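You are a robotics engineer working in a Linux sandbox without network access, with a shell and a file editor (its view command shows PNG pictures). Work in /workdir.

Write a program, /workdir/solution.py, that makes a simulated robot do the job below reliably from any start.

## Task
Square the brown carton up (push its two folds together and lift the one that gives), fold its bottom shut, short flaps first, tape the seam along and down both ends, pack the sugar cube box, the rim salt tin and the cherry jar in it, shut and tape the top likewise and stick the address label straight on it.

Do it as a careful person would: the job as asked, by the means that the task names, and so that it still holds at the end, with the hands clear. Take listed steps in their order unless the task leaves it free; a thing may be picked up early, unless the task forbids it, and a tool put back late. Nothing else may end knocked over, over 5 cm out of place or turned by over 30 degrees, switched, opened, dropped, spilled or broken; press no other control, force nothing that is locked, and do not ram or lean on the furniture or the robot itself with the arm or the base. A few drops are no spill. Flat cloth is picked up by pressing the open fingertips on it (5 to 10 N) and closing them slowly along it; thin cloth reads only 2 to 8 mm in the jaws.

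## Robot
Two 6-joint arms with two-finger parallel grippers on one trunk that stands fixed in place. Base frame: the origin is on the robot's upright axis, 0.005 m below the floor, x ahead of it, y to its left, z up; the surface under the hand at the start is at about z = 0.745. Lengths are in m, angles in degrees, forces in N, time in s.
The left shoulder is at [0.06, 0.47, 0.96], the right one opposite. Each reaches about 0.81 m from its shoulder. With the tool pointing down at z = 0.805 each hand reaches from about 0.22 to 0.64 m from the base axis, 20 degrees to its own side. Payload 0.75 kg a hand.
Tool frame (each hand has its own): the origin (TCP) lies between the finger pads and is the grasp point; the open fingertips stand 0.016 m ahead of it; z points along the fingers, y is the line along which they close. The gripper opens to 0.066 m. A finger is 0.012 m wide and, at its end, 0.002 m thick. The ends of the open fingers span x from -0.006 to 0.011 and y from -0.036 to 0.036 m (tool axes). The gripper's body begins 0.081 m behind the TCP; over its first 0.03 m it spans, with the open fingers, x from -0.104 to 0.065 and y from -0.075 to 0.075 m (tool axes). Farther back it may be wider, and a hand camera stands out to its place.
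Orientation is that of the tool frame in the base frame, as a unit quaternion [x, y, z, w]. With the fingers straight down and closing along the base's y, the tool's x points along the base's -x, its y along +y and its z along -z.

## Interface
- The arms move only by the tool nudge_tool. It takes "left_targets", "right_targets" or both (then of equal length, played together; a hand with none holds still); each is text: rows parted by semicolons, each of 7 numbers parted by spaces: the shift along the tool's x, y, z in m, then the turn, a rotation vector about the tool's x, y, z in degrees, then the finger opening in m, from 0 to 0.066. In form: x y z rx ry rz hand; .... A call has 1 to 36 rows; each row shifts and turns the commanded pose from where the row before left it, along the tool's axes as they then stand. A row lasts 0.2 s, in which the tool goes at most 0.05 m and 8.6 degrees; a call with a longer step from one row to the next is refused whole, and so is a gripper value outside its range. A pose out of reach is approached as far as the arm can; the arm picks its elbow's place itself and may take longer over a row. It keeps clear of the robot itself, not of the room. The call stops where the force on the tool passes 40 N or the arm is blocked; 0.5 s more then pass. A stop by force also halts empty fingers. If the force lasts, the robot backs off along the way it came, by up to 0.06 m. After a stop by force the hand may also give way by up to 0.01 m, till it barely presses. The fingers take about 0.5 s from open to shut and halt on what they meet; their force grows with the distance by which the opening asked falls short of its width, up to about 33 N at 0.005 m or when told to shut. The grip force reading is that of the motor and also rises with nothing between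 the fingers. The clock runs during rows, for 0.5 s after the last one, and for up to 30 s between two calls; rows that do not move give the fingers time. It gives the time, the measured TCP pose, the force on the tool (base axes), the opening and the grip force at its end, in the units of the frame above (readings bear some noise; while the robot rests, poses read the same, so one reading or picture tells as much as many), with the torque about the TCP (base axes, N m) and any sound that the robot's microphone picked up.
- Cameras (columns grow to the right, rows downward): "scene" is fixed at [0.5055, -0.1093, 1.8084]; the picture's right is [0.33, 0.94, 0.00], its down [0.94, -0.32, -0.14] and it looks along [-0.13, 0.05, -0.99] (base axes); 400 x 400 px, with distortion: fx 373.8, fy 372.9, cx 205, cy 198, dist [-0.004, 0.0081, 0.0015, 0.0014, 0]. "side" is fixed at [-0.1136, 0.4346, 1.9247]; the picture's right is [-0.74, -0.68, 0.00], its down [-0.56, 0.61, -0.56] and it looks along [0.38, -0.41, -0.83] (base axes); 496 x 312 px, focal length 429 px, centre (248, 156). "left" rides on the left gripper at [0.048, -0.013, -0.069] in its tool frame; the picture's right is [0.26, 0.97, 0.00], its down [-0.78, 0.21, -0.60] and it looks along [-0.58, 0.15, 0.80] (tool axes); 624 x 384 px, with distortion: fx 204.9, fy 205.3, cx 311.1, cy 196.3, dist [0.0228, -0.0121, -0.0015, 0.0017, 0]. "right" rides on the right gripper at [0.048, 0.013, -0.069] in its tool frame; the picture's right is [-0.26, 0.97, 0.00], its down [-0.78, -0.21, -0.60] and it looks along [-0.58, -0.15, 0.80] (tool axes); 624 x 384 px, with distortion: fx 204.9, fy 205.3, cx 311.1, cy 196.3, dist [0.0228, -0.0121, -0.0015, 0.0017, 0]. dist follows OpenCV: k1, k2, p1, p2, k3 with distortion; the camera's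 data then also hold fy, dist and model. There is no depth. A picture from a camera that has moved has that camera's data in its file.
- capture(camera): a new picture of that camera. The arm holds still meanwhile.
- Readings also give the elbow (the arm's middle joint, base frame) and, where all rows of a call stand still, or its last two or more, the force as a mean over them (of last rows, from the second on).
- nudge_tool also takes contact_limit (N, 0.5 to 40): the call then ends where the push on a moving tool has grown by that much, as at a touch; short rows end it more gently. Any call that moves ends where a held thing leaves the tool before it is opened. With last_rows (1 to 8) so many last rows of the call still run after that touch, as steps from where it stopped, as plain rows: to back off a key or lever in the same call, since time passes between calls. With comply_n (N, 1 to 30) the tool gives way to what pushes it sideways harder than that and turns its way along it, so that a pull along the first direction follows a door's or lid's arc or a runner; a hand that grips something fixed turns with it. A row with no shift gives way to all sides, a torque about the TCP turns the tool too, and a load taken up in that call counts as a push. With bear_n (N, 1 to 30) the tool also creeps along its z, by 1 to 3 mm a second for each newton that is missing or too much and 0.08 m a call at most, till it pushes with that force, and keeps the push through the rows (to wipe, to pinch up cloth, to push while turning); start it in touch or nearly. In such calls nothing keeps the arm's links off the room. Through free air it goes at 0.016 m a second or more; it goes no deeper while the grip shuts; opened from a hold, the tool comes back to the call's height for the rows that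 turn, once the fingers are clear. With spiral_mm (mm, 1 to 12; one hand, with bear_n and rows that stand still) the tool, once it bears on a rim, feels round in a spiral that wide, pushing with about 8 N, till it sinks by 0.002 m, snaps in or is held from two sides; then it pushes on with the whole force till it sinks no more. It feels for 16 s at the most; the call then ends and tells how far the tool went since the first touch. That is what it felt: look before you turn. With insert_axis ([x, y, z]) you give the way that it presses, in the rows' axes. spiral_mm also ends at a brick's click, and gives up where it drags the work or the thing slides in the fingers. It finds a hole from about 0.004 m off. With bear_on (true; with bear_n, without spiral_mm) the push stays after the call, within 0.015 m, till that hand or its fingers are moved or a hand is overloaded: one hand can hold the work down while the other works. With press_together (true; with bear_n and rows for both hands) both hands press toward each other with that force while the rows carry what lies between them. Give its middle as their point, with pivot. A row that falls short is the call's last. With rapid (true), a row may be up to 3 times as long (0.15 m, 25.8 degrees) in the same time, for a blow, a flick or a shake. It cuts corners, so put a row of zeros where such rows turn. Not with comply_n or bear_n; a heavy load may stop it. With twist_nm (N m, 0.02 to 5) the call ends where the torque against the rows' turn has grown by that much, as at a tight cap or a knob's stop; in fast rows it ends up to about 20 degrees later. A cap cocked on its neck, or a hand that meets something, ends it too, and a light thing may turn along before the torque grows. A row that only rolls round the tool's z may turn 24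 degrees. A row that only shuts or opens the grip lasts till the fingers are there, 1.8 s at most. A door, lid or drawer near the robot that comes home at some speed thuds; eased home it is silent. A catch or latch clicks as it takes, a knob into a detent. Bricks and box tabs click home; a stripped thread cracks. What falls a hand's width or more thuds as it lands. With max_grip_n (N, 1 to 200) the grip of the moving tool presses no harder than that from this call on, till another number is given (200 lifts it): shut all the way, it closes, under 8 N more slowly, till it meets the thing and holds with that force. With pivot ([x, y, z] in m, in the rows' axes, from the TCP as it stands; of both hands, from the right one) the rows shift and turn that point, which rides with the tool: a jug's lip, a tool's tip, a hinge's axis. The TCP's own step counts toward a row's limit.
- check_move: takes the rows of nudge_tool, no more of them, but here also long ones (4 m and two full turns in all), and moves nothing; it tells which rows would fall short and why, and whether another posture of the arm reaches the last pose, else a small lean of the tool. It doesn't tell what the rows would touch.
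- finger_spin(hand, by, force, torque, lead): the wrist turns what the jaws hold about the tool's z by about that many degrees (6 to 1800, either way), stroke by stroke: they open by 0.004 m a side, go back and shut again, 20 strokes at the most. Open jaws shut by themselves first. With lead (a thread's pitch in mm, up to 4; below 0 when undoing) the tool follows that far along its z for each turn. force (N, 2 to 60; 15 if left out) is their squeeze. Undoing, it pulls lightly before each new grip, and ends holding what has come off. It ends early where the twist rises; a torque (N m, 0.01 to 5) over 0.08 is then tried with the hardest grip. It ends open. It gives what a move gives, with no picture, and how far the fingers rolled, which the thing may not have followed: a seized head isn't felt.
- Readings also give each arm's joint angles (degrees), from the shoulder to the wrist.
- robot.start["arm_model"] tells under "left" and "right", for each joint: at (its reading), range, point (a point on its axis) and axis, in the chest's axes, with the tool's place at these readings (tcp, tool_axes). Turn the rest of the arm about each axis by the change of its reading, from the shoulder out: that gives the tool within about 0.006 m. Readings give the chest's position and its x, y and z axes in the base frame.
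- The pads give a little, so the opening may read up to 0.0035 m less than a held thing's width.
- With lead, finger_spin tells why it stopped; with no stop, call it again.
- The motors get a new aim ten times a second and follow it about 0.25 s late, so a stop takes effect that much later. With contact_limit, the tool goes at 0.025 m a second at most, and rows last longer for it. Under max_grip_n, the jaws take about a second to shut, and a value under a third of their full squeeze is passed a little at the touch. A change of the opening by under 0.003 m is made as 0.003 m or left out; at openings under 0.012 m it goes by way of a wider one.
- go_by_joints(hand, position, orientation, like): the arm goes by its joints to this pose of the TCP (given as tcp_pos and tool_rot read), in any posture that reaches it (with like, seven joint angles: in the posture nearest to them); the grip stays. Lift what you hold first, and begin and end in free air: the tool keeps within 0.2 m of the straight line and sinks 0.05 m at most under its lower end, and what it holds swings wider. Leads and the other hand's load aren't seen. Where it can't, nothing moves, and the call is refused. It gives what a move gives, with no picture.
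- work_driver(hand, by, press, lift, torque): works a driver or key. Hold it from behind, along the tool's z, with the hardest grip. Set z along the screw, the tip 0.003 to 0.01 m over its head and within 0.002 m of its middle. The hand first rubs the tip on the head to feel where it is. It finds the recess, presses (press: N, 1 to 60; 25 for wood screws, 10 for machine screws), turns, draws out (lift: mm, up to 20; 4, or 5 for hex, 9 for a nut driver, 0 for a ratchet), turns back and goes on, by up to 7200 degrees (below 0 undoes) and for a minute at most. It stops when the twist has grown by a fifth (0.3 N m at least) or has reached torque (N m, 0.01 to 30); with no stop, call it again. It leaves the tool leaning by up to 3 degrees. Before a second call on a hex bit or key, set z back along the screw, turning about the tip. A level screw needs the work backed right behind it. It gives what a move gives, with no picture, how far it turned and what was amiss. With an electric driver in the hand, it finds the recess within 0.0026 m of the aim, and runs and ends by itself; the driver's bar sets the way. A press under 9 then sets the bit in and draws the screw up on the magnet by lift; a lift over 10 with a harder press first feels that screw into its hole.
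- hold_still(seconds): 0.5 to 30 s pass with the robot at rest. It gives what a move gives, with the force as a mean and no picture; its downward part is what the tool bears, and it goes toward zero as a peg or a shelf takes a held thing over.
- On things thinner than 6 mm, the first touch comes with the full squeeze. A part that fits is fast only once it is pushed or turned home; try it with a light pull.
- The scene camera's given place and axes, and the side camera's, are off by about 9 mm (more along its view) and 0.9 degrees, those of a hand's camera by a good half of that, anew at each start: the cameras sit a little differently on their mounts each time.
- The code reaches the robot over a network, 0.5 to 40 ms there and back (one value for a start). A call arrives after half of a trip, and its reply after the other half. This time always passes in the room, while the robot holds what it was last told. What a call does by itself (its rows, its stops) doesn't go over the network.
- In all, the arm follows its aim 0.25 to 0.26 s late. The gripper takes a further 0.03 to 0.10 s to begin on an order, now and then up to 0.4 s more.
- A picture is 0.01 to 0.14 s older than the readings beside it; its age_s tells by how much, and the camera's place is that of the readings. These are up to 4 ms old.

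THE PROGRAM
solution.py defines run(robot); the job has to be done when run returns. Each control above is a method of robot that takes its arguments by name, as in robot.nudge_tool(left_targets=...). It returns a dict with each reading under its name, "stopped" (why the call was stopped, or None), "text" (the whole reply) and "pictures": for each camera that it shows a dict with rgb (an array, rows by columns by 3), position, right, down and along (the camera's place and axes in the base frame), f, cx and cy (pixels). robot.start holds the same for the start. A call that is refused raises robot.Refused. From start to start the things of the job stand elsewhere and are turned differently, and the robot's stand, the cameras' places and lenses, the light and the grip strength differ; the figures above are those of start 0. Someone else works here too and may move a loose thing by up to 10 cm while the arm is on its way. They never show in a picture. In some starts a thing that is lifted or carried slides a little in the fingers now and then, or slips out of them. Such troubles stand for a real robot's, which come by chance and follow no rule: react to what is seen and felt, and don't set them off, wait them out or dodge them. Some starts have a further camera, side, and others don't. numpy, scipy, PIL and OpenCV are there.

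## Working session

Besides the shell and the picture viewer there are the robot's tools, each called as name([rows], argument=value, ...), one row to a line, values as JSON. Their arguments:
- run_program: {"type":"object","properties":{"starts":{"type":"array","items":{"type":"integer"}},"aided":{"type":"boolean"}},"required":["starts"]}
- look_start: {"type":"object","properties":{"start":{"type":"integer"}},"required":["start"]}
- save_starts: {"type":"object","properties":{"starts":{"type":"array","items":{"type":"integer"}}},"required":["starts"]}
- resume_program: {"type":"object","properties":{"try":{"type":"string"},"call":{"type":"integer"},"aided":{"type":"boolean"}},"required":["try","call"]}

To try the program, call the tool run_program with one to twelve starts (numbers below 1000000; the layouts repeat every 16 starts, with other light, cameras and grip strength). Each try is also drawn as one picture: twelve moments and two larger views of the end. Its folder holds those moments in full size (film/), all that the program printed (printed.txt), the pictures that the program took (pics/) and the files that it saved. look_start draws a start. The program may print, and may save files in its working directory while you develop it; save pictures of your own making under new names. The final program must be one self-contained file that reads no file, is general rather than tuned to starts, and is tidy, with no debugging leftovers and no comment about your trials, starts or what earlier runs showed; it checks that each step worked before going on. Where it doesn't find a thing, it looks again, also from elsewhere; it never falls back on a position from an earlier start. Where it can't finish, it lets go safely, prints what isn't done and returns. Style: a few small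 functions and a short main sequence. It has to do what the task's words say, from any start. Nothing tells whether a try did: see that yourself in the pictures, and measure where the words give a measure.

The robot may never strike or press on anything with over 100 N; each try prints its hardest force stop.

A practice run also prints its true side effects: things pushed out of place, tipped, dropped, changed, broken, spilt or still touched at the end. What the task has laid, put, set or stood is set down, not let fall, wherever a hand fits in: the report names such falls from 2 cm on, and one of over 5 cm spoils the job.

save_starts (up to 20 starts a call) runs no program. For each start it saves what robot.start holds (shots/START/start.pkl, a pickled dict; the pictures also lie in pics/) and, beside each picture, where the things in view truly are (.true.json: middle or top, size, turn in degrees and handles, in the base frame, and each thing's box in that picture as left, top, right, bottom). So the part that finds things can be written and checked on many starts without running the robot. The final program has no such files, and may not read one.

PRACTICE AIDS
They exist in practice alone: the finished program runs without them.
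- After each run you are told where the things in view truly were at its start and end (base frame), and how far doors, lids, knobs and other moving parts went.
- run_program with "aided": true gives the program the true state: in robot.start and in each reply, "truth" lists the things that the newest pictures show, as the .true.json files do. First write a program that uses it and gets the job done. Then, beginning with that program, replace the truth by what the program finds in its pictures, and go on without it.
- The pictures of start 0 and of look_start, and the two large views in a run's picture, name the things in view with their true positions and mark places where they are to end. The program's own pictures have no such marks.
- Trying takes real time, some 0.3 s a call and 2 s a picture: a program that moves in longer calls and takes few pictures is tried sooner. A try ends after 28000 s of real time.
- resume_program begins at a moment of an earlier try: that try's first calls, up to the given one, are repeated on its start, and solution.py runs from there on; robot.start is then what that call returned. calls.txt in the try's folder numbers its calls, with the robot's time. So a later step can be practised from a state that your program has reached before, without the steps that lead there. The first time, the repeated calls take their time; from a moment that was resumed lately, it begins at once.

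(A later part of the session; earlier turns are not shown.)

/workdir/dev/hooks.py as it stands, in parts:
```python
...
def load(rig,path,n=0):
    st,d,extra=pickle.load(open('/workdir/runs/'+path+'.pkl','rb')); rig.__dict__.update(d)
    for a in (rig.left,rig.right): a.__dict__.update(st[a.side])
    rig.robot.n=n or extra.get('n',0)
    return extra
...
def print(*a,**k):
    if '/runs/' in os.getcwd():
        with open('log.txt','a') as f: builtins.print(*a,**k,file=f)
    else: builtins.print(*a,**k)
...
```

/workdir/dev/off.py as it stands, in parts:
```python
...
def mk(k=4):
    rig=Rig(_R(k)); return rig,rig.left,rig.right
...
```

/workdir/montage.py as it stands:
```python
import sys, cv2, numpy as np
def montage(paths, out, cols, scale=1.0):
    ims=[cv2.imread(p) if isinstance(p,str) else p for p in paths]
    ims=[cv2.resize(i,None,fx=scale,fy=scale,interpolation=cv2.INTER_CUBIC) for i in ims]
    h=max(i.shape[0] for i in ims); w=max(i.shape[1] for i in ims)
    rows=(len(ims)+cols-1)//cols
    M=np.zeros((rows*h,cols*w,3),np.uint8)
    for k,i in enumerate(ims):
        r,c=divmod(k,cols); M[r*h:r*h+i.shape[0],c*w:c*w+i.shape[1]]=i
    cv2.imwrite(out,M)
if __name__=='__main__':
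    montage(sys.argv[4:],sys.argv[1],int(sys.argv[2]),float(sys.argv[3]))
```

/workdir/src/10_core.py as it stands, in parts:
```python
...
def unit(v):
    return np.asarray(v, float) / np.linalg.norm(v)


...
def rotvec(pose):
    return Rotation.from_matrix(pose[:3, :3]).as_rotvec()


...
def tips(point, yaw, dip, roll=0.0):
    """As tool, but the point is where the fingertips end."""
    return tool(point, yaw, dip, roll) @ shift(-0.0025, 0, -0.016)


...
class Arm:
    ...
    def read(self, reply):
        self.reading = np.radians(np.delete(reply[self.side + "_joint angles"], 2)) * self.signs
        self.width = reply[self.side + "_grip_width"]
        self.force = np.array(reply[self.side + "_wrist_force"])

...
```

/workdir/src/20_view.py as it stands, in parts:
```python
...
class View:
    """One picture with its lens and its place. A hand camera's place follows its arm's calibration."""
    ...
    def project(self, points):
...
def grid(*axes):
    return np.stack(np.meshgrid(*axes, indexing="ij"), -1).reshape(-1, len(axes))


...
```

```bash
cd /workdir && cat dev/hooks.py dev/cart.py dev/gunlib.py dev/e10.py dev/e13.py
```

```text
# ================= DEV HOOKS
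import pickle, os, sys, traceback, time
np.set_printoptions(precision=3, suppress=True, linewidth=220)
class Spy:
    def __init__(s, robot): s.r=robot; s.start=robot.start; s.Refused=robot.Refused; s.n=0; s.H=[]; s.T={}; s.seen(robot.start); s.t=0
    def seen(s,o):
        for t in o.get('truth') or []: s.T[t['name']]=dict(t,n=s.n)
    def __getattr__(s,name):
        f=getattr(s.r,name)
        def call(**kw):
            try: o=f(**kw)
            except s.Refused as e: print('REFUSED',name,str(e)[:200]); raise
            s.n+=1; s.seen(o); s.H+=['%d:'%s.n+l[7:] for l in o['text'].split('\n') if l.startswith('heard')]; s.t=o.get('time_s',s.t)
            ex=[l for l in o['text'].split('\n') if not l.startswith(('left_','right_','chest','time_s','taken','left joints','right joints','stops so','stopped in','heard: rip','heard: snap'))]
            if ex or o['stopped']: print('  #%d'%s.n,name,o['stopped'],' | '.join(ex)[:300])
            return o
        return call
def show(rig,*arms,tag=''):
    for a in arms:
        print('#%d %s %s at'%(rig.robot.n,tag,a.side[0]),a.pose[:3,3],'err',((a.pose-a.aim)[:3,3]*1e3).round(1),'dq',np.degrees(a.reading-a.goal).round(1),'F',a.force.round(0),'w %.4f'%a.width)
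def parts(rig):
    T=rig.robot.T; n=rig.robot.n; c=T.get('brown carton')
    if c is None: return
    print('   carton',c['centre'],c['yaw'],c['tilt'],' '.join('%s=%d'%(''.join(w[0] for w in k.split()[2:]).upper(),t['now']) for k,t in sorted(T.items()) if 'now' in t and t['n']==n))
def snap(rig,*cams):
    for c in cams or ('scene',): rig.robot.capture(camera=c)
    parts(rig)
OFF={0:([.8,-.28,.15,-.88,1.84,.53],[-1.19,-.06,-.12,3.36,.35,-1.88]),4:([1.58,-.81,.34,-5.15,.1,1.27],[-.32,.37,-.71,.27,1.69,-1.27]),13:([.65,-.56,.23,-1.72,.25,-1.41],[1.25,-.25,.19,-3.48,-.21,-1.92])}
def save(rig,name,**extra):
    extra['n']=rig.robot.n
    st={a.side:dict(a.__dict__) for a in (rig.left,rig.right)}
    pickle.dump((st,{k:v for k,v in rig.__dict__.items() if k not in('robot','left','right','reply')},extra),open(name+'.pkl','wb')); print('SAVED',name,'at call',rig.robot.n)
def load(rig,path,n=0):
    st,d,extra=pickle.load(open('/workdir/runs/'+path+'.pkl','rb')); rig.__dict__.update(d)
    for a in (rig.left,rig.right): a.__dict__.update(st[a.side])
    rig.robot.n=n or extra.get('n',0)
    return extra
def rectify(v,T,xr,yr,res=.001):
    xs=np.arange(*xr,res); ys=np.arange(*yr,res)[::-1]; G=np.stack(np.meshgrid(xs,ys),-1); uv=v.project(apply(T,np.dstack([G,0*G[...,0]]))).astype(np.float32)
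    im=cv2.remap(v.rgb[...,::-1].copy(),uv[...,0],uv[...,1],cv2.INTER_CUBIC)
    for x in np.arange(np.ceil(xr[0]/.02),xr[1]/.02):
        i=int(round((x*.02-xr[0])/res))
        for y in np.arange(np.ceil(yr[0]/.02),yr[1]/.02):
            j=int(round((ys[0]-y*.02)/res)); cv2.drawMarker(im,(i,j),(255,0,0),cv2.MARKER_CROSS,11 if x==y==0 else 3)
            if x==np.ceil(xr[0]/.02): cv2.putText(im,'%d'%(y*2),(i+3,j),0,.35,(255,0,0))
        cv2.putText(im,'%d'%(x*2),(i,10),0,.35,(255,0,0))
    return im
def gun_true(rig,cam='right'):
    rig.robot.capture(camera=cam); t=rig.robot.T['red tape gun']; print('   gun',t['centre'],t['yaw'],t['tilt'],t['foot_top_z'],t['handles'],'fresh' if t['n']==rig.robot.n else 'OLD'); return t
import builtins
def print(*a,**k):
    if '/runs/' in os.getcwd():
        with open('log.txt','a') as f: builtins.print(*a,**k,file=f)
    else: builtins.print(*a,**k)
LOG=[]
def rec(rig,*arms):
    for a in arms:
        o=a.offset; a.offset=0*o; q=a.ik(a.sent,a.reading); a.offset=o
        if q is None: continue
        P,pts,ax=a.chain(a.reading); tau=np.cross(ax,P[:3,3]-pts)@a.force+ax@np.array(rig.reply[a.side+'_ft_torque'])
        LOG.append((a.side,q,a.reading.copy(),tau))
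    pickle.dump(LOG,open('servo.pkl' if '/runs/' in os.getcwd() else '/tmp/servo.pkl','wb'))
HALF=np.array([.124,.089,.0555])
def press(point,inward,pair,lean=0.0,depth=0.0):
    inward,pair=unit(inward),unit(pair); T=shift(*(point+inward*(depth-.007*abs(np.sin(np.radians(lean))))))
    T[:3,:3]=np.column_stack([np.cross(pair,inward),pair,inward])
    return T@turn(Y,lean)@shift(-.0025,0,-.016)
def carton_true(rig,cams=('side','scene'),quiet=False):
    T={}
    for c in cams:
        try: T.update({t['name']:t for t in rig.robot.capture(camera=c)['truth']})
        except rig.robot.Refused: pass
    g=lambda n:T.get('brown carton '+n if n else 'brown carton')
    th=[g(n)['now'] for n in('left wall','right wall') if g(n)]+[180-g('back wall')['now']]*bool(g('back wall')); th=np.radians(th[0]) if th else np.pi/2
    w=np.array([np.cos(th),np.sin(th),0]); n=np.array([np.sin(th),-np.cos(th),0])
    M={'front':(-.085*w-.002*Y,-Y,.0555),'back':(.085*w+.002*Y,Y,.0555),'left':(-.12*X-.002*n,-n,.0515),'right':(.12*X+.002*n,n,.0515)}; a=[];b=[]
    for k,(p,o,h) in M.items():
        t=g('' if k=='front' else k+' wall')
        if t: a.append(p); b.append(t['centre'])
        for e,s in(('bottom',1),('top',-1)):
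            t=g('%s %s flap'%(k,e))
            if t: a.append(p+s*h*Z); b.append(t['pivot'])
    a,b=np.array(a),np.array(b); R_=Rotation.align_vectors(b-b.mean(0),a-a.mean(0))[0].as_matrix(); K=shift(*(b.mean(0)-R_@a.mean(0))); K[:3,:3]=R_
    if not quiet: print('   K',K[:3,3],'yaw %.1f tilt %.1f th %.1f res %.1f'%(yaw_of(K),np.degrees(np.arccos(np.clip(K[2,2],-1,1))),np.degrees(th),1e3*np.abs(apply(K,a)-b).max()),' '.join('%s=%d'%(''.join(w[0] for w in k.split()[2:4]).upper(),t['now']) for k,t in sorted(T.items(),key=lambda kt:kt[0].split()[::-1]) if 'flap' in k))
    rig.theta=np.degrees(th); return K
def flap_point(inward,angle,reach=.07,along=0.0,gap=.006):
    inward=np.asarray(inward,float); c,s=np.cos(np.radians(angle)),np.sin(np.radians(angle))
    hinge=-inward*[.122,.087,0]+Z*(.056 if inward[1] else .0515)+np.abs(np.cross(Z,inward))*along
    return hinge+reach*(s*inward+c*Z)+gap*(s*Z-c*inward)
NOSE=shift(.140,-.051,.029)   # roller centre in G
def gunpose(p,lead,phi):
    # roller centre at p, handle (-x) at phi from the lead direction, z = up x lead
    d=heading(lead); h=d*np.cos(np.radians(phi))+Z*np.sin(np.radians(phi)); gz=np.cross(Z,d)
    T=shift(*p); T[:3,:3]=np.column_stack([-h,np.cross(gz,-h),gz]); return T
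def gun_in_hand(rig,hold,cam='side'):
    rig.robot.capture(camera=cam); t=rig.robot.T['red tape gun']; N=rig.right.pose@inverse(hold)
    a=apply(inverse(N),t['centre']); b=apply(inverse(N),t['handles'][0]); d=a-b
    print('   gun mid err',((a-[-.14,.051,0])*1e3).round(0),'in-plane %.1f out %.1f'%(np.degrees(np.arctan2(d[1],d[0])-np.arctan2(.0185,.0934)),np.degrees(np.arctan2(d[2],d[0]))),'' if t['n']==rig.robot.n else 'OLD',rig.reply['right_ft_torque'])
def tape_state(rig,hold,tag='',cams=('side',)):
    R=rig.right; t=rig.robot.H; rig.robot.H=[]; F=R.force; dq=np.degrees(R.reading-R.goal).round(1)
    k=carton_true(rig,cams,True); N=inverse(k)@R.pose@inverse(hold)
    G=rig.robot.T.get('red tape gun'); txt=''
    if G and G['n']>rig.robot.n-len(cams):
        m,h=apply(inverse(k),G['centre']),apply(inverse(k),G['handles'][0]); d=m-h; phi=np.degrees(np.arctan2(-d[2],d[0]))+11.2; P=apply(gunpose(m,180,phi),[.14,-.051,0]); sl=d[1]/.0934
        txt='TRUE x %.3f y %.3f z %.3f phi %.0f lean %.1f'%(P[0],m[1]+sl*.14,P[2],phi,np.degrees(sl))
    print('#%d'%rig.robot.n,tag,N[:3,3],txt,'w %.1f'%(R.width*1e3),'K',k[:2,3],'%.0f'%yaw_of(k),*t); return k

class Taper:
    def __init__(s,rig,K,hold): s.rig,s.K,s.hold=rig,K,hold; s.lean=0; s.y=0
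    def g(s,x,z,phi,fx=0,fz=0):
        N=gunpose([x,s.y,z],180,phi); F=np.array([fx,0,fz]); T=N@s.hold; P=apply(T,[0,0,.012]); ax=T[:3,0]
        return s.K@shift(*(F*.002))@turn(ax,20*np.cross(N[:3,3]-P,F)@ax,P)@turn(T[:3,1],s.lean,P)@T
    def go(s,*p,step=.005):
        s.rig.move({s.rig.right:[s.g(*a) for a in p]},step=step,degrees=step*500); return tape_state(s.rig,s.hold,p[-1])
    def bear(s,f):
        L=s.rig.left
        for k in (.5,1): L.push=-Z*f*k; s.rig.move({L:[L.aim]})
W,H=.1365,.0705

def true_hold(rig,hold):
    if 'DRY' in globals(): return inverse(NOSE)@turn(Y,-20,[-.033,0,.022])@NOSE@hold
    rig.robot.capture(camera='side'); t=rig.robot.T['red tape gun']; G=rig.right.pose@inverse(NOSE@hold)
    a=apply(inverse(G),t['centre']); d=a-apply(inverse(G),t['handles'][0]); print('   in hand',a,np.degrees(np.arctan2(d[2],d[0])))
    return inverse(shift(a[0],0,a[2])@turn(Y,-np.degrees(np.arctan2(d[2],d[0])))@shift(z=-.029)@NOSE)@NOSE@hold

def shut(rig,K):
    L,R=rig.left,rig.right
    def where(*arms):
        show(rig,*arms); return carton_true(rig)
    p=lambda a,x=-.085:K@shift(x,.087,.056)@turn(X,a)@tips([0,0,.058],0,12)
    L.grip=R.grip=0.0
    sl=lambda a,**k:K@tips(flap_point(X,a,.062,0,**k),0,np.interp(a,[0,90],[35,55]))
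    sr=lambda a,**k:K@tips(flap_point(-X,a,np.interp(a,[0,60],[.07,.062]),0,**k),0,90)
    A=[*range(0,111,10),110,110,100,85,70,55]
    rt={L:[sl(0,gap=.03)]+[sl(a,gap=.003) for a in A],R:[sr(0,gap=.035)]+[sr(a,gap=np.interp(a,[0,90],[.01,.003])) for a in A]}
    rig.enter(rt,K[2,3]+.19); rig.move({a:r[:14] for a,r in rt.items()},step=.012); where(L,R); rig.move({a:r[14:] for a,r in rt.items()},step=.012)
    rig.move({L:[shift(z=.01)@L.aim@shift(z=-.06)],R:[shift(z=.04)@R.aim]}); K=where(); L.grip=.05
    rig.enter({L:[p(0,-.17),p(0),p(70)]},K[2,3]+.1)
    w=lambda z:K@shift(.016,-.062,.0515-.012+z)@turn(X,-8)@tips([0,0,0],0,70,90)
    R.grip=.066
    rig.enter({R:[w(.11),w(0)]},K[2,3]+.19); rig.move({R:[w(-.008)]},step=.01); where(R)
    rig.move({L:[p(0)]},step=.012); rig.jaws({L:0})
    rig.move({L:[p(a) for a in range(0,51,10)]},step=.008,degrees=4); where(L)
    rig.move({R:[w(.12)]},step=.012); where(R); rig.move({L:[p(60),p(70)]},step=.008,degrees=4); R.grip=.03
    r=lambda a,**k:K@tips(flap_point(Y,a,np.interp(a,[40,70],[.07,.06]),np.interp(a,[70,80],[-.06,.05]),**k),90,np.interp(a,[0,60,80,90],[45,60,60,80]))
    rig.enter({R:[r(0,gap=.04),r(90)]},K[2,3]+.19)
    rig.move({R:[r(a,gap=.002) for a in range(0,91,10)]},step=.01); where(R)
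    rig.jaws({L:.02}); rig.move({L:[L.aim@shift(z=-.07)]}); K=where(L); L.grip=.066
    l=lambda a,**k:K@tips(flap_point(-Y,a,.064,-.05,**k),-28,40)@shift(0,-.034,0)
    rig.enter({L:[l(25,gap=.03),l(90)]},K[2,3]+.19)
    rig.move({L:[l(a,gap=.003) for a in range(30,91,10)]},step=.01); L.push=-8*Z; rig.move({L:[L.aim]})
    rig.rise(R); return where(L)
def tape(rig,K,G):
    L,R=rig.left,rig.right
    T=G@tips([-.032,-.019,.020],0,56,180); R.grip=.04; hold=inverse(G@NOSE)@T
    rig.enter({R:[shift(z=.08)@T,T]}); rig.move({R:[T]}); rig.jaws({R:0}); R.load=(.42,apply(inverse(hold),[-.13,.05,0]))
    rig.move({R:[shift(z=.09)@T]},step=.008); hold=true_hold(rig,hold)
    rig.move({R:[shift(z=.30)@T]}); t=Taper(rig,K,hold); go,g=t.go,t.g; up=R.q
    q=R.entry([g(.17,.10,100),g(.14,.01,130),g(.137,.07,90),g(0,.07,80),g(-.137,.07,50),g(-.137,0,15)])
    rig.swing({R:q},4); go((.16,.005,118),step=.015)
    go((W,.005,118)); t.bear(18)
    go((W,.005,118,-4.5)); go((W,.048,118,-4.5)); go((W,H,110,-3)); go((.095,H,84,0,-7)); go((.06,H,80,0,-7))
    L.push=0*Z; side=K@tips([-.03,.066,.058],-35,32,-30); L.grip=0
    rig.move({L:[shift(z=.025)@L.aim,shift(z=.02)@side,side]},step=.01); t.bear(22); show(rig,L)
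    go((-.02,H,80,0,-7)); go((-.122,H,80,0,-7)); go((-.122,H,78),(-.13,H,45),(-.14,.064,25),(-.14,.056,22))
    go((-W,.056,22,4.5)); go((-W,.03,22,4.5)); go((-W,0.01,22,4.5)); go((-W-.005,.01,40)); go((-W-.012,-.005,65)); go((-W-.03,-.02,75)); go((-W-.09,0,75)); go((-W-.08,.1,75))
    L.push=0*Z; rig.move({L:[shift(z=.05)@side]})
    rig.move({R:[g(0,.15,80)]}); rig.swing({R:up},4); rig.move({R:[shift(z=.07)@T]}); rig.move({R:[T]},step=.006); R.load=(0,0*Z); rig.jaws({R:.045}); rig.move({R:[shift(z=.1)@T]}); gun_true(rig,'side')
    rig.rise(L,R); return carton_true(rig)

def upright(K): return K if K[2,2]>0 else K@turn(X,180)
def palm(K,side,roll,lean,z,depth=.005):
    T=K@tips([side*(.124-depth),0,z],90+90*side,0,roll)
    return T@turn(Y,-lean*T[2,0],[.0025,0,.016])
def flip(rig,K,table):
    L,R=rig.left,rig.right; L.grip=R.grip=.06; x,y,z=K[:3,3]; yaw=-58; K=place(x,y,z,yaw); d=-.025; D=.005
    def at(a,lift=.02):
        r=np.radians(a); low=.089*abs(np.sin(r))+(.142 if a<90 else .06)*abs(np.cos(r))
        return place(x,y,table+max(low+lift,np.interp(a,[0,60,120,180],[0,.17,.14,0])),yaw)@turn(X,a)
    Ks=[K]+[at(a) for a in range(0,181,6)]+[at(180,-.001)]
    h={L:lambda k,dd:palm(k,-1,195,10,d,dd),R:lambda k,dd:palm(k,1,180,10,d,dd)}
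    rig.enter({a:[f(K,-.02)]+[f(k,D) for k in Ks] for a,f in h.items()})
    for ks in (Ks[:1],Ks[1:3],Ks[3:17],Ks[17:-1],Ks[-1:]):
        rig.move({a:[f(k,D) for k in ks] for a,f in h.items()},step=.008 if len(ks)<3 else .03); show(rig,L,R); carton_true(rig)
    rig.move({a:[f(Ks[-1],-.02)] for a,f in h.items()},step=.005); rig.rise(L,R); return upright(carton_true(rig))
def run(robot):
    rig=Rig(Spy(robot)); L,R=rig.left,rig.right
    L.offset,R.offset=np.radians(OFF[4]); rig.resync(L); rig.resync(R)
    C=place(.401,-.137,.742,2); L.grip=.03; R.grip=.05
    l=lambda y,z,d=80: C@tips([-.02,y,z],-90,d)
    r=lambda y,z,d=45: C@tips([-.02,y,z],90,d)
    def where():
        show(rig,L,R); K=carton_true(rig,('side',)); t=np.radians(rig.theta)
        print('      s',[round(apply(inverse(K)@a.pose,[.0025,0,.016])[1]/np.sin(t)+.085,3) for a in (L,R)])
    rig.swing({L:L.ik(l(.135,.12)),R:R.ik(r(-.315,.2,70))})
    rig.move({L:[l(.135,.02),l(.133,0)],R:[r(-.31,.02,55),r(-.31,0.002,55)]})
    def arc(a,rad=.172,d=55): return r(-.109-rad*np.cos(np.radians(a)),.002+rad*np.sin(np.radians(a)),d)
    for a,rad in ((0,.167),(6,.166),(12,.166),(20,.166),(35,.168),(50,.169)):
        rig.move({R:[arc(a,rad)]},step=.008); where()
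    if rig.theta<20: return
    C=shift(-.04,-.10)@C
    rig.move({L:[l(.133,.002,65)],R:[arc(50,.169)]},step=.008); where()
    for a,d in ((65,60),(80,54)):
        rig.move({L:[l(.133,.006,d)],R:[arc(a,.169,45)]},step=.008); where()
    save(rig,'s80',C=C)
    def up(p): return l(-.109+.24*np.cos(np.radians(p)),.006+.24*np.sin(np.radians(p)),np.interp(p,[0,20,50],[54,35,15]))
    for p in (5,12,24,36,48,60,70):
        rig.move({L:[up(p)],R:[arc(80,.169,np.interp(p,[0,40],[45,15]))]},step=.008); where()
    save(rig,'over',C=C)
    for p in (55,40,25,10,0):
        rig.move({L:[up(p)],R:[arc(80,.169,15)]},step=.008); where()
    for a in (70,60,50): rig.move({R:[arc(a,.172,15)]},step=.008); where()
def run(robot):
    rig=Rig(Spy(robot)); L,R=rig.left,rig.right
    K=load(rig,'023_start4/lying')['K']; L.grip=R.grip=.06
    def where():
        show(rig,L,R); return carton_true(rig,('side',))
    hl=lambda K,lean,d:K@press(np.array([-.124,.02,0]),X,-Z,lean,d)
    hr=lambda K,lean,d:K@press(np.array([.124,.02,0]),-X,Z,lean,d)
    D=.005
    K1=shift(z=.11)@K; K2=place(.385,-.20,.742+.19,-90); K3=place(.385,-.20,.742+.17,-55); K4=shift(z=-.027)@K3
    Ks=divide([K],[[K1,K2,K3,K4]],.015,5.5)[0]
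    rig.enter({L:[hl(K,8,-.03)]+[hl(k,8,D) for k in Ks],R:[hr(K,0,-.03)]+[hr(k,0,D) for k in Ks]})
    rig.move({L:[hl(K,8,D)],R:[hr(K,0,D)]},step=.008); where()
    for ks in (Ks[:9],Ks[9:26],Ks[26:]):
        rig.move({L:[hl(k,8,D) for k in ks],R:[hr(k,0,D) for k in ks]}); where()
    for d in (-.005,-.04):
        rig.move({L:[hl(K4,8,d)],R:[hr(K4,0,d)]},step=.005); K=where()
    print(np.degrees([L.q,R.q])); rig.rise(L,R)
    save(rig,'up',K=K); S=np.linspace(0,1,10)[1:]
    g=lambda K,z:K@tool([0,-.087,z],0,90)
    K5=place(.385,-.2,K[2,3],-12)
    rig.enter({R:[g(K,.2),g(K5,.115)]}); rig.move({R:[g(K,.115)]}); rig.jaws({R:0}); where()
    rig.move({R:[g(between(K,K5,s),.115) for s in S]},step=.008); where()
    rig.jaws({R:.04}); rig.move({R:[g(K5,.2)]}); K=where(); save(rig,'placed',K=K)
```

```bash
cd /workdir && cat dev/e31.py dev/e32.py dev/e33.py dev/off.py dev/lib.py dev/dry.py tmp/c.py tmp/d.py tmp/f0.py
```

```text
def probe(rig,arm,T):
    if 'DRY' in globals(): return
    st=inverse(arm.sent)@T; o=rig.robot.r.check_move(**{arm.side+'_targets':' '.join('%.5f'%v for v in (*st[:3,3],*np.degrees(rotvec(st)),arm.grip))}); rig.robot.n+=1; print(T[:3,3],o['text'][:260].replace('\n',' '))
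def label_true(rig,*cams):
    if 'DRY' in globals(): return
    for c in cams: rig.robot.capture(camera=c)
    t=rig.robot.T['address label']; print('  label',t['centre'],t['yaw'],t['tilt'],t['foot_top_z'],t['size'],rig.robot.n-t['n'],'w',rig.left.width,rig.robot.H); rig.robot.H=[]
def run(robot):
    rig=Rig(Spy(robot)); L,R=rig.left,rig.right
    K=rig.expect=load(rig,'052_start4/taped')['K']; L.grip=0; R.grip=.066
    rig.enter({L:[tool([.27,.12,.95],0,90)]})
    for x in (.12,.16,.18,.2,.22,.24): probe(rig,L,tool([x,.12,.70],0,90)) if x==.12 else 0
    for x in (.15,.2,.23,.26):
        rig.move({L:[tool([x,.12,.95],0,90)]}); probe(rig,L,tool([x,.12,.62],0,90))
    B=place(.541,.134,.817,-23); L.grip=.024; T=B@tips([-.040,0,-.002],0,20,90)
    rig.enter({L:[T@shift(z=-.04),T],R:[tool([.49,-.0,.92],60,25)]}); label_true(rig,'left','right')
    rig.move({L:[T]},step=.008); show(rig,L); rig.jaws({L:0}); label_true(rig,'right'); save(rig,'pinch',K=K)
    for d in ((0,0,.015),(-.02,0,.03),(-.03,0,.08)):
        rig.move({L:[B@shift(*d)@inverse(B)@T]},step=.006); show(rig,L); label_true(rig,'right')
    label_true(rig,'left'); save(rig,'held',K=K)
def label_true(rig,*cams):
    if 'DRY' in globals(): return
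    for c in cams: rig.robot.capture(camera=c)
    t=rig.robot.T['address label']; print('  label',t['centre'],t['yaw'],t['tilt'],t['foot_top_z'],t['size'],rig.robot.n-t['n'],'w',rig.left.width,rig.robot.H); rig.robot.H=[]
def run(robot):
    rig=Rig(Spy(robot)); L,R=rig.left,rig.right
    K=rig.expect=load(rig,'054_start4/held')['K']; B=K@shift(-.01,.044,.058); R.grip=.04
    l=lambda x,z:B@tips([x,0,z],0,20,90)
    r=lambda x,z,y=0:B@tips([x,y,z],180,80)
    rig.enter({R:[r(.06,.09),r(.045,0),r(-.05,0)]})
    rig.move({L:[shift(z=.14)@L.aim,l(-.02,.08)]}); label_true(rig,'right','side')
    for x,z in ((-.02,.055),(-.034,.03),(-.039,.012)):
        rig.move({L:[l(x,z)]},step=.006); show(rig,L); label_true(rig,'right','side')
    def dab(x,f=8):
        rig.move({R:[r(x,.015),r(x,0)]},step=.008); R.push=-f*Z; rig.move({R:[R.aim]*2}); show(rig,R); R.push=0*Z
    dab(.047); label_true(rig,'side'); rig.move({R:[r(.047,.015)]}); dab(.02); label_true(rig,'right','side'); save(rig,'tack',K=K)
    rig.jaws({L:.012}); label_true(rig,'right','side'); rig.move({L:[l(-.08,.014)]},step=.006); label_true(rig,'right','side')
    rig.move({L:[l(-.16,.05)]}); label_true(rig,'left','right','side')
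    for x in (-.005,-.03,-.05): rig.move({R:[shift(z=.02)@R.aim]}); dab(x); label_true(rig,'side')
    rig.move({R:[r(0,.08)]});  label_true(rig,'left','right','side'); print(B[:3,3],yaw_of(B)-90); save(rig,'stuck',K=K)
SURVEY = [((0.37, 0.12, 1.1, -90, 90, -60), (0.42, -0.34, 1.11, -40, 50, 30)),
          ((0.3, 0.06, 1.03, -30, 80, -30), (0.43, -0.46, 1.0, 0, 100, 90)),
          ((0.26, 0.21, 1.02, -50, 90, -60), (0.28, -0.28, 0.99, 20, 90, 30)),
          ((0.27, 0.08, 1.03, -30, 30, 90), (0.31, -0.31, 1.0, 0, 60, -30)),
          ((0.39, 0.23, 1.09, -40, 100, 60), (0.41, -0.37, 0.99, -10, 30, -90)),
          ((0.26, 0.07, 0.96, -70, 80, 90), (0.44, -0.33, 1.06, 50, 100, -60)),
          ((0.43, 0.02, 0.97, -70, 50, 60), (0.28, -0.44, 1.0, 90, 30, 90)),
          ((0.38, 0.23, 0.98, -70, 50, -30), (0.26, -0.53, 1.06, 20, 50, 0))]
def run(robot):
    rig=Rig(Spy(robot)); L,R=rig.left,rig.right; rig.resync(L); rig.resync(R); views=[]
    for i,pair in enumerate(SURVEY):
        goals={a:a.postures(tool(p[:3],*p[3:]))[0] for a,p in zip((L,R),pair)}
        if i==0: rig.rise(L,R)
        rig.swing(goals); rig.wait()
        views+=[look(rig,L),look(rig,R)]
        if i in (1,7): views.append(View(rig.robot.capture(camera='scene')['pictures']['scene']))
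    if 'DRY' not in globals(): pickle.dump(([dict(v.__dict__,arm=v.arm and v.arm.side) for v in views],rig.robot.T),open('views.pkl','wb'))
import os; os.environ["OMP_NUM_THREADS"]="1"; os.environ["OPENBLAS_NUM_THREADS"]="1"
import sys,pickle,glob
src=''.join(open(f).read() for f in sorted(glob.glob('/workdir/src/*.py'))+['/workdir/dev/%s.py'%n for n in('hooks','cart','gunlib')])
exec(compile(src,'sol','exec'))
class _R:
    Refused=KeyError; n=0
    def __init__(s,k=4): s.start=pickle.load(open('/workdir/shots/%d/start.pkl'%k,'rb'))
def mk(k=4):
    rig=Rig(_R(k)); return rig,rig.left,rig.right
sys.path.insert(0,'/workdir')
from montage import montage
def views_of(run,name='views',k=4):
    rig,L,R=mk(k); ds,T=pickle.load(open('/workdir/runs/%s/%s.pkl'%(run,name),'rb')); vs=[]
    for d in ds:
        v=View.__new__(View); v.__dict__.update(d); v.arm={'left':L,'right':R,None:None}[d['arm']]; vs.append(v); v.pose=v.given if name=='views' else v.pose
        if 'tone' not in d: v.tone=np.log(cv2.GaussianBlur(v.rgb.astype(np.float32),(0,0),.8)+6)
    return rig,vs,T
import glob,sys
sys.path.insert(0,'/workdir')
from montage import montage
for f in sorted(glob.glob('/workdir/src/*.py'))+['/workdir/dev/hooks.py']: exec(compile(open(f).read(),f,'exec'))
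import json
def truth(s):
    T={}
    for f in glob.glob(f'/workdir/shots/{s}/pics/*.true.json'):
        for t in json.load(open(f))['things']: T[t['name']]=t
    return T
import sys,pickle,types
g={}; exec(compile(open('/workdir/solution.py').read(),'solution.py','exec'),g); np=g['np']
class R:
    Refused=KeyError; start=pickle.load(open('/workdir/shots/4/start.pkl','rb'))
    def capture(s,**k): return dict(text='',stopped=None,truth=[],pictures=s.start['pictures'])
def play(rig,paths,**o):
    for a,p in paths.items(): a.goal=a.reading=p[-1]-a.offset
    return True
Rig=g['Rig']; Rig.play=play; Rig.jump=lambda rig,a,q:play(rig,{a:[q]}); Rig.wait=lambda *a:0
g.update(gun_true=lambda *a:0,tape_state=lambda rig,*a:rig.expect,show=lambda *a,**k:0,save=lambda *a,**k:0,snap=lambda *a:0,gun_in_hand=lambda *a,**k:0,carton_true=lambda rig,*a,**k:rig.expect,DRY=True)
g['run'](R()); print('dry ok')
exec(open('dev/off.py').read())
for s in (4,5,6,9):
    rig,vs,T=views_of('056_start%d'%s); t=time.time()
    C,err,cards,hits,rough,score=calibrate(vs); c=T['brown carton']
    print(s,'%.1fs'%(time.time()-t),'rough',((rough[:3,3]-c['centre'])*1e3).round(),'%.2f'%score,'fine',((C[:3,3]-c['centre']+[0,0,.0018])*1e3).round(1),'%.1f'%(yaw_of(C)-90-c['yaw']),np.array(hits))
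    for k,e in err.items(): print('   ',(e[:3]*1e3).round(1),np.degrees(e[3:6]).round(2),np.degrees(e[6:]).round(2),np.exp(cards[k]).round(),'%.2f'%(cards[k]@WARM))
    pickle.dump((C,[v.pose for v in vs]),open('tmp/cal%d.pkl'%s,'wb'))
print(OFF[4])
exec(open('dev/off.py').read())
ims=[]
for s in (4,5,6,9):
    rig,vs,T=views_of('056_start%d'%s); C,err,cards,hits,rough,score=calibrate(vs)
    for a in (rig.left,rig.right):
        mine=[v for v in vs if v.arm is a]; im=np.max([v.rgb for v in mine],0)[...,::-1].copy(); v=mine[0]
        for y in (-1,1):
            P=np.array([[x,y*yy,.016] for x in (-.006,.011) for yy in (.034,.036)]); v.pose=v.on_tool; u0=v.project(P); v.pose=v.on_tool@twist(err[a][:6]); u1=v.project(P); c=u0.mean(0).round()
            p=cv2.resize(cv2.getRectSubPix(im,(47,47),tuple(c)),None,fx=4,fy=4,interpolation=cv2.INTER_CUBIC)
            for u,col in ((u0,(255,0,0)),(u1,(0,0,255))):
                for q in u: cv2.circle(p,tuple(((q-c+23.5)*4).round().astype(int)),2,col,-1)
            ims.append(p)
montage(ims,'tmp/m.png',8)
exec(open('dev/off.py').read())
rig,L,R=mk(4); table=.738
def hand_balls(side,w):
    b=[(x*(hw-r),y*(w/2+r),.016-s,r) for s,hw,r in ((.003,.008,.002),(.02,.014,.006),(.04,.02,.011),(.07,.031,.014)) for x in(-1,1) for y in(-1,1)]
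    b+=[(x,y,-.09,.015) for x in(-.01,.01) for y in np.linspace(-.06,.06,6)]
    b+=[(.054,.013 if side=='right' else -.013,-.084,.015),(-.085,0,-.117,.03),(-.005,0,-.125,.033),(-.005,0,-.165,.033),(0,0,-.2,.035)]
    return np.array(b)
def base_clear(a,T,w=.06):
    b=hand_balls(a.side,w); p=apply(T,b[:,:3]); d=np.c_[p[:,0]-.18,p[:,2]-.84]
    return (np.linalg.norm(np.maximum(d,0),axis=1)+np.minimum(d.max(1),0)-b[:,3]).min()
hold=inverse(NOSE)@turn(Y,-21,[-.033,0,.022])@tips([-.032,-.019,.020],0,56,180)
def ok(a,rt): return a.entry(rt) is not None and min(base_clear(a,T) for T in rt)>.008
def tape_ok(K):
    g=Taper(rig,K,hold).g
    return any(ok(R,[g(.16,.02,f),g(W,.02,f,-4.5),g(W,H,100,-3),g(.09,H,82,0,-7),g(-.122,H,80,0,-7),g(-.14,.064,25),g(-W,.025,22,4.5)]) for f in (102,118))
def left_ok(K):
    return ok(L,[K@tips([-.03,.066,.058],-35,32,-30)]) and ok(L,[K@tips([-.05,0,.058],-28,40)]) and ok(L,[K@shift(-.085,.087,.056)@turn(X,a)@tips([0,0,.058],0,8) for a in (0,70)]) and ok(L,[K@tips([-.06,0,.05],0,50)])
def flip_ok(x,y,yaw):
    Ks=[place(x,y,table+np.interp(a,[0,40,120,180],[.142,.185,.14,.06]),yaw)@turn(X,a) for a in range(0,181,10)]
    return all(any(ok(a,[palm(Ks[0],s,r,12,-.025,-.02)]+[palm(k,s,r,12,-.025) for k in Ks]+[palm(Ks[-1],s,r,12,-.025,-.015)]) for r in (180,195,165,205)) for a,s in((L,-1),(R,1)))
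```

```bash
cd /workdir && ls shots | tr '\n' ' '; cat > tmp/d.py <<'E'
exec(open('dev/off.py').read())
ims=[]
for s in range(16):
    rig,L,R=mk(s)
    ims.append(cv2.resize(rig.robot.start['pictures']['right']['rgb'][...,::-1],None,fx=.5,fy=.5,interpolation=cv2.INTER_AREA))
    if s<4:
      for a in (L,R):
        v=View(rig.robot.start['pictures'][a.side],a); print(v.on_tool[:3,3]*1e3,np.degrees(rotvec(v.on_tool)),v.focal,v.centre)
montage(ims,'tmp/m.png',4)
E
python3 tmp/d.py
```

```text
0 1 10 11 12 13 14 15 2 20 21 3 4 5 6 7 8 9 [ 48.123 -13.385 -69.154] [-31.185 -24.021  72.395] [204.9 205.3] [310.6 195.8]
[ 49.075  11.917 -69.569] [-25.686 -33.473 100.901] [204.9 205.3] [310.6 195.8]
[ 48.283 -13.551 -69.327] [-31.197 -23.866  72.467] [204.9 205.3] [310.6 195.8]
[ 48.992  12.156 -69.965] [-25.722 -33.264 100.942] [204.9 205.3] [310.6 195.8]
[ 47.877 -13.202 -68.919] [-31.167 -24.034  72.355] [204.9 205.3] [310.6 195.8]
[ 48.91   11.85  -69.846] [-25.657 -33.47  100.838] [204.9 205.3] [310.6 195.8]
[ 47.958 -13.6   -69.059] [-31.031 -23.966  72.39 ] [204.9 205.3] [310.6 195.8]
[ 49.051  11.938 -68.966] [-25.505 -33.32  100.756] [204.9 205.3] [310.6 195.8]
```

View /workdir/tmp/m.png

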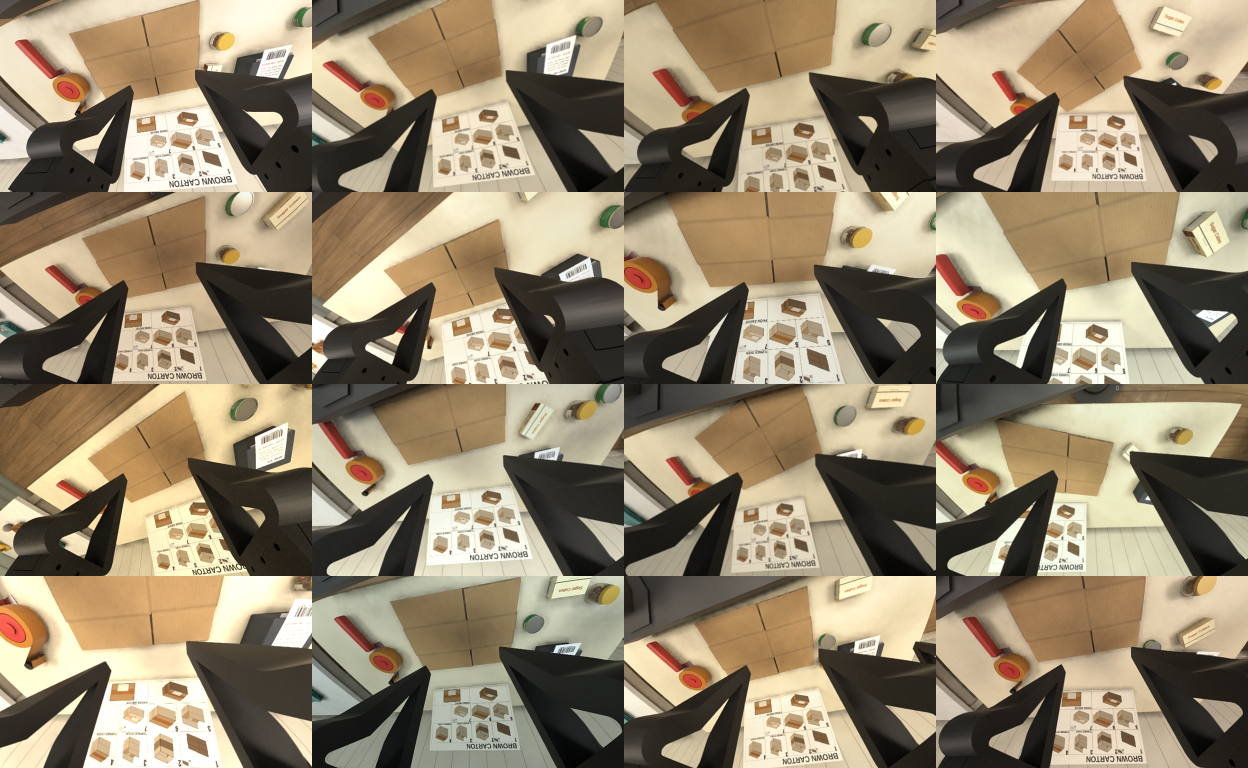

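```bash
cd /workdir && cat > tmp/d.py <<'E'
exec(open('dev/off.py').read())
ims=[];D=[]
def tipcorner(v,bright,y):
    p=np.array([[.006,y*.035,.016],[.006,y*.035,.016]])+[[0,0,0],[.0005,-y*.0004,.001]]
    u,w=v.project(p); d=unit(w-u)
    px=(u+grid(np.arange(-26,27),np.arange(-26,27))).round().astype(int); px=px[np.linalg.norm(px-u,axis=1)<26]; t=np.exp(bright[px[:,1],px[:,0]])
    lo,hi=np.percentile(t,[2,70]); dark=px[t<lo+.4*(hi-lo)]
    s=dark@d; return dark[s>s.max()-1].mean(0),u
for s in list(range(16))+[20,21]:
    rig,L,R=mk(s)
    for a in (L,R):
        d=rig.robot.start['pictures'][a.side]; v=View(d,a); v.pose=v.on_tool; row=[]
        for y in (-1,1):
            c,u=tipcorner(v,v.tone[...,0],y); u=u.round(); row.append(c)
            p=cv2.resize(cv2.getRectSubPix(d['rgb'][...,::-1].copy(),(51,51),tuple(u)),None,fx=2,fy=2,interpolation=cv2.INTER_CUBIC)
            cv2.circle(p,tuple(((c-u+25.5)*2).round().astype(int)),2,(0,0,255),-1); ims.append(p)
        D.append((s,a.side,v.on_tool,np.array(row)))
montage(ims,'tmp/m.png',12); pickle.dump(D,open('tmp/tips.pkl','wb'))
E
python3 tmp/d.py
```

```text
(no output)
```

View /workdir/tmp/m.png

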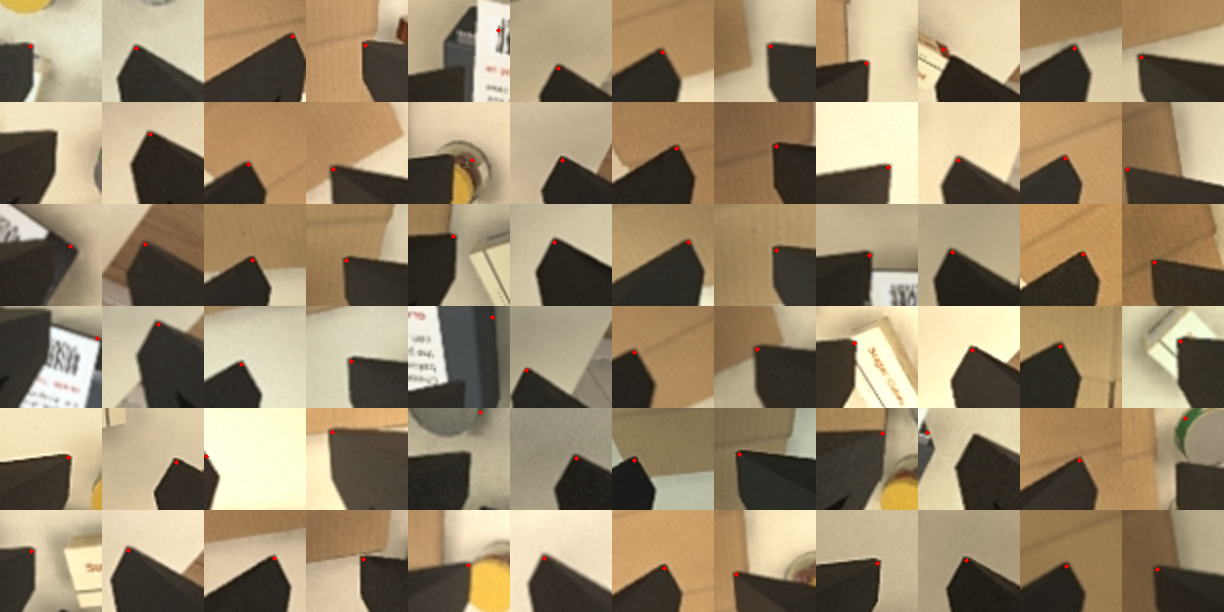

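```bash
cd /workdir && cat > tmp/d2.py <<'E'
exec(open('dev/off.py').read())
D=pickle.load(open('tmp/tips.pkl','rb')); bad={4,9,12,16,24,36,40,52,57,59,50}
P={}
for i,(s,side,T,row) in enumerate(D):
    for j,u in enumerate(row):
        if 2*i+j in bad: continue
        r=T[:3,:3]@np.r_[(u-[310.6,195.8])/205,1]; p=T[:3,3]+r*(.016-T[2,3])/r[2]; P.setdefault((side,j),[]).append(p*1e3)
for k,v in P.items(): print(k,len(v),np.mean(v,0),np.std(v,0))
for s in range(16):
    rig,L,R=mk(s); print(s,[round(rig.robot.start['pictures'][c]['f']) for c in rig.robot.start['pictures']],[ (View(rig.robot.start['pictures'][a.side],a).on_tool[:3,3]*1e3).round(1) for a in (L,R)])
E
python3 tmp/d2.py; python3 -c "
import mujoco" 2>&1 | tail -1
```

```text
('left', 0) 11 [  7.131 -34.803  16.   ] [2.547 2.907 0.   ]
('left', 1) 16 [ 6.636 33.143 16.   ] [3.331 3.39  0.   ]
('right', 0) 17 [  6.173 -34.779  16.   ] [1.651 4.48  0.   ]
('right', 1) 17 [ 7.014 32.746 16.   ] [2.207 3.66  0.   ]
0 [374, 205, 205, 429] [array([ 48.1, -13.4, -69.2]), array([ 49.1,  11.9, -69.6])]
1 [424, 205, 205, 328] [array([ 48.3, -13.6, -69.3]), array([ 49. ,  12.2, -70. ])]
2 [312, 205, 205, 309] [array([ 47.9, -13.2, -68.9]), array([ 48.9,  11.9, -69.8])]
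3 [540, 205, 205, 354] [array([ 48. , -13.6, -69.1]), array([ 49.1,  11.9, -69. ])]
4 [345, 205, 205, 341] [array([ 47.7, -13.6, -68.9]), array([ 49.2,  12.1, -69.2])]
5 [350, 205, 205, 429] [array([ 47.7, -13.3, -69.1]), array([ 49. ,  11.7, -69.8])]
6 [413, 205, 205, 429] [array([ 47.9, -13.3, -68.5]), array([ 49.3,  12.2, -70. ])]
7 [394, 205, 205, 404] [array([ 48.2, -13.2, -68.9]), array([ 49.2,  12.3, -69.9])]
8 [371, 205, 205, 355] [array([ 47.4, -13. , -69.1]), array([ 49.2,  12.5, -69.7])]
9 [331, 205, 205, 322] [array([ 48. , -13.2, -69. ]), array([ 48.4,  12.1, -69.9])]
10 [371, 205, 205, 376] [array([ 48. , -13. , -68.9]), array([ 49.3,  12.1, -69.5])]
11 [540, 205, 205, 429] [array([ 48. , -13.6, -69.1]), array([ 49.1,  12.3, -70.1])]
12 [366, 205, 205, 380] [array([ 48.3, -13.4, -69.2]), array([ 49.3,  12.3, -69.6])]
13 [358, 205, 205, 429] [array([ 47.7, -13.3, -68.9]), array([ 49.3,  11.8, -69.5])]
14 [376, 205, 205, 293] [array([ 47.9, -13.1, -68.8]), array([ 48.6,  12.2, -69.2])]
15 [540, 205, 205, 342] [array([ 48. , -13.5, -69.4]), array([ 49. ,  11.7, -69.3])]
```

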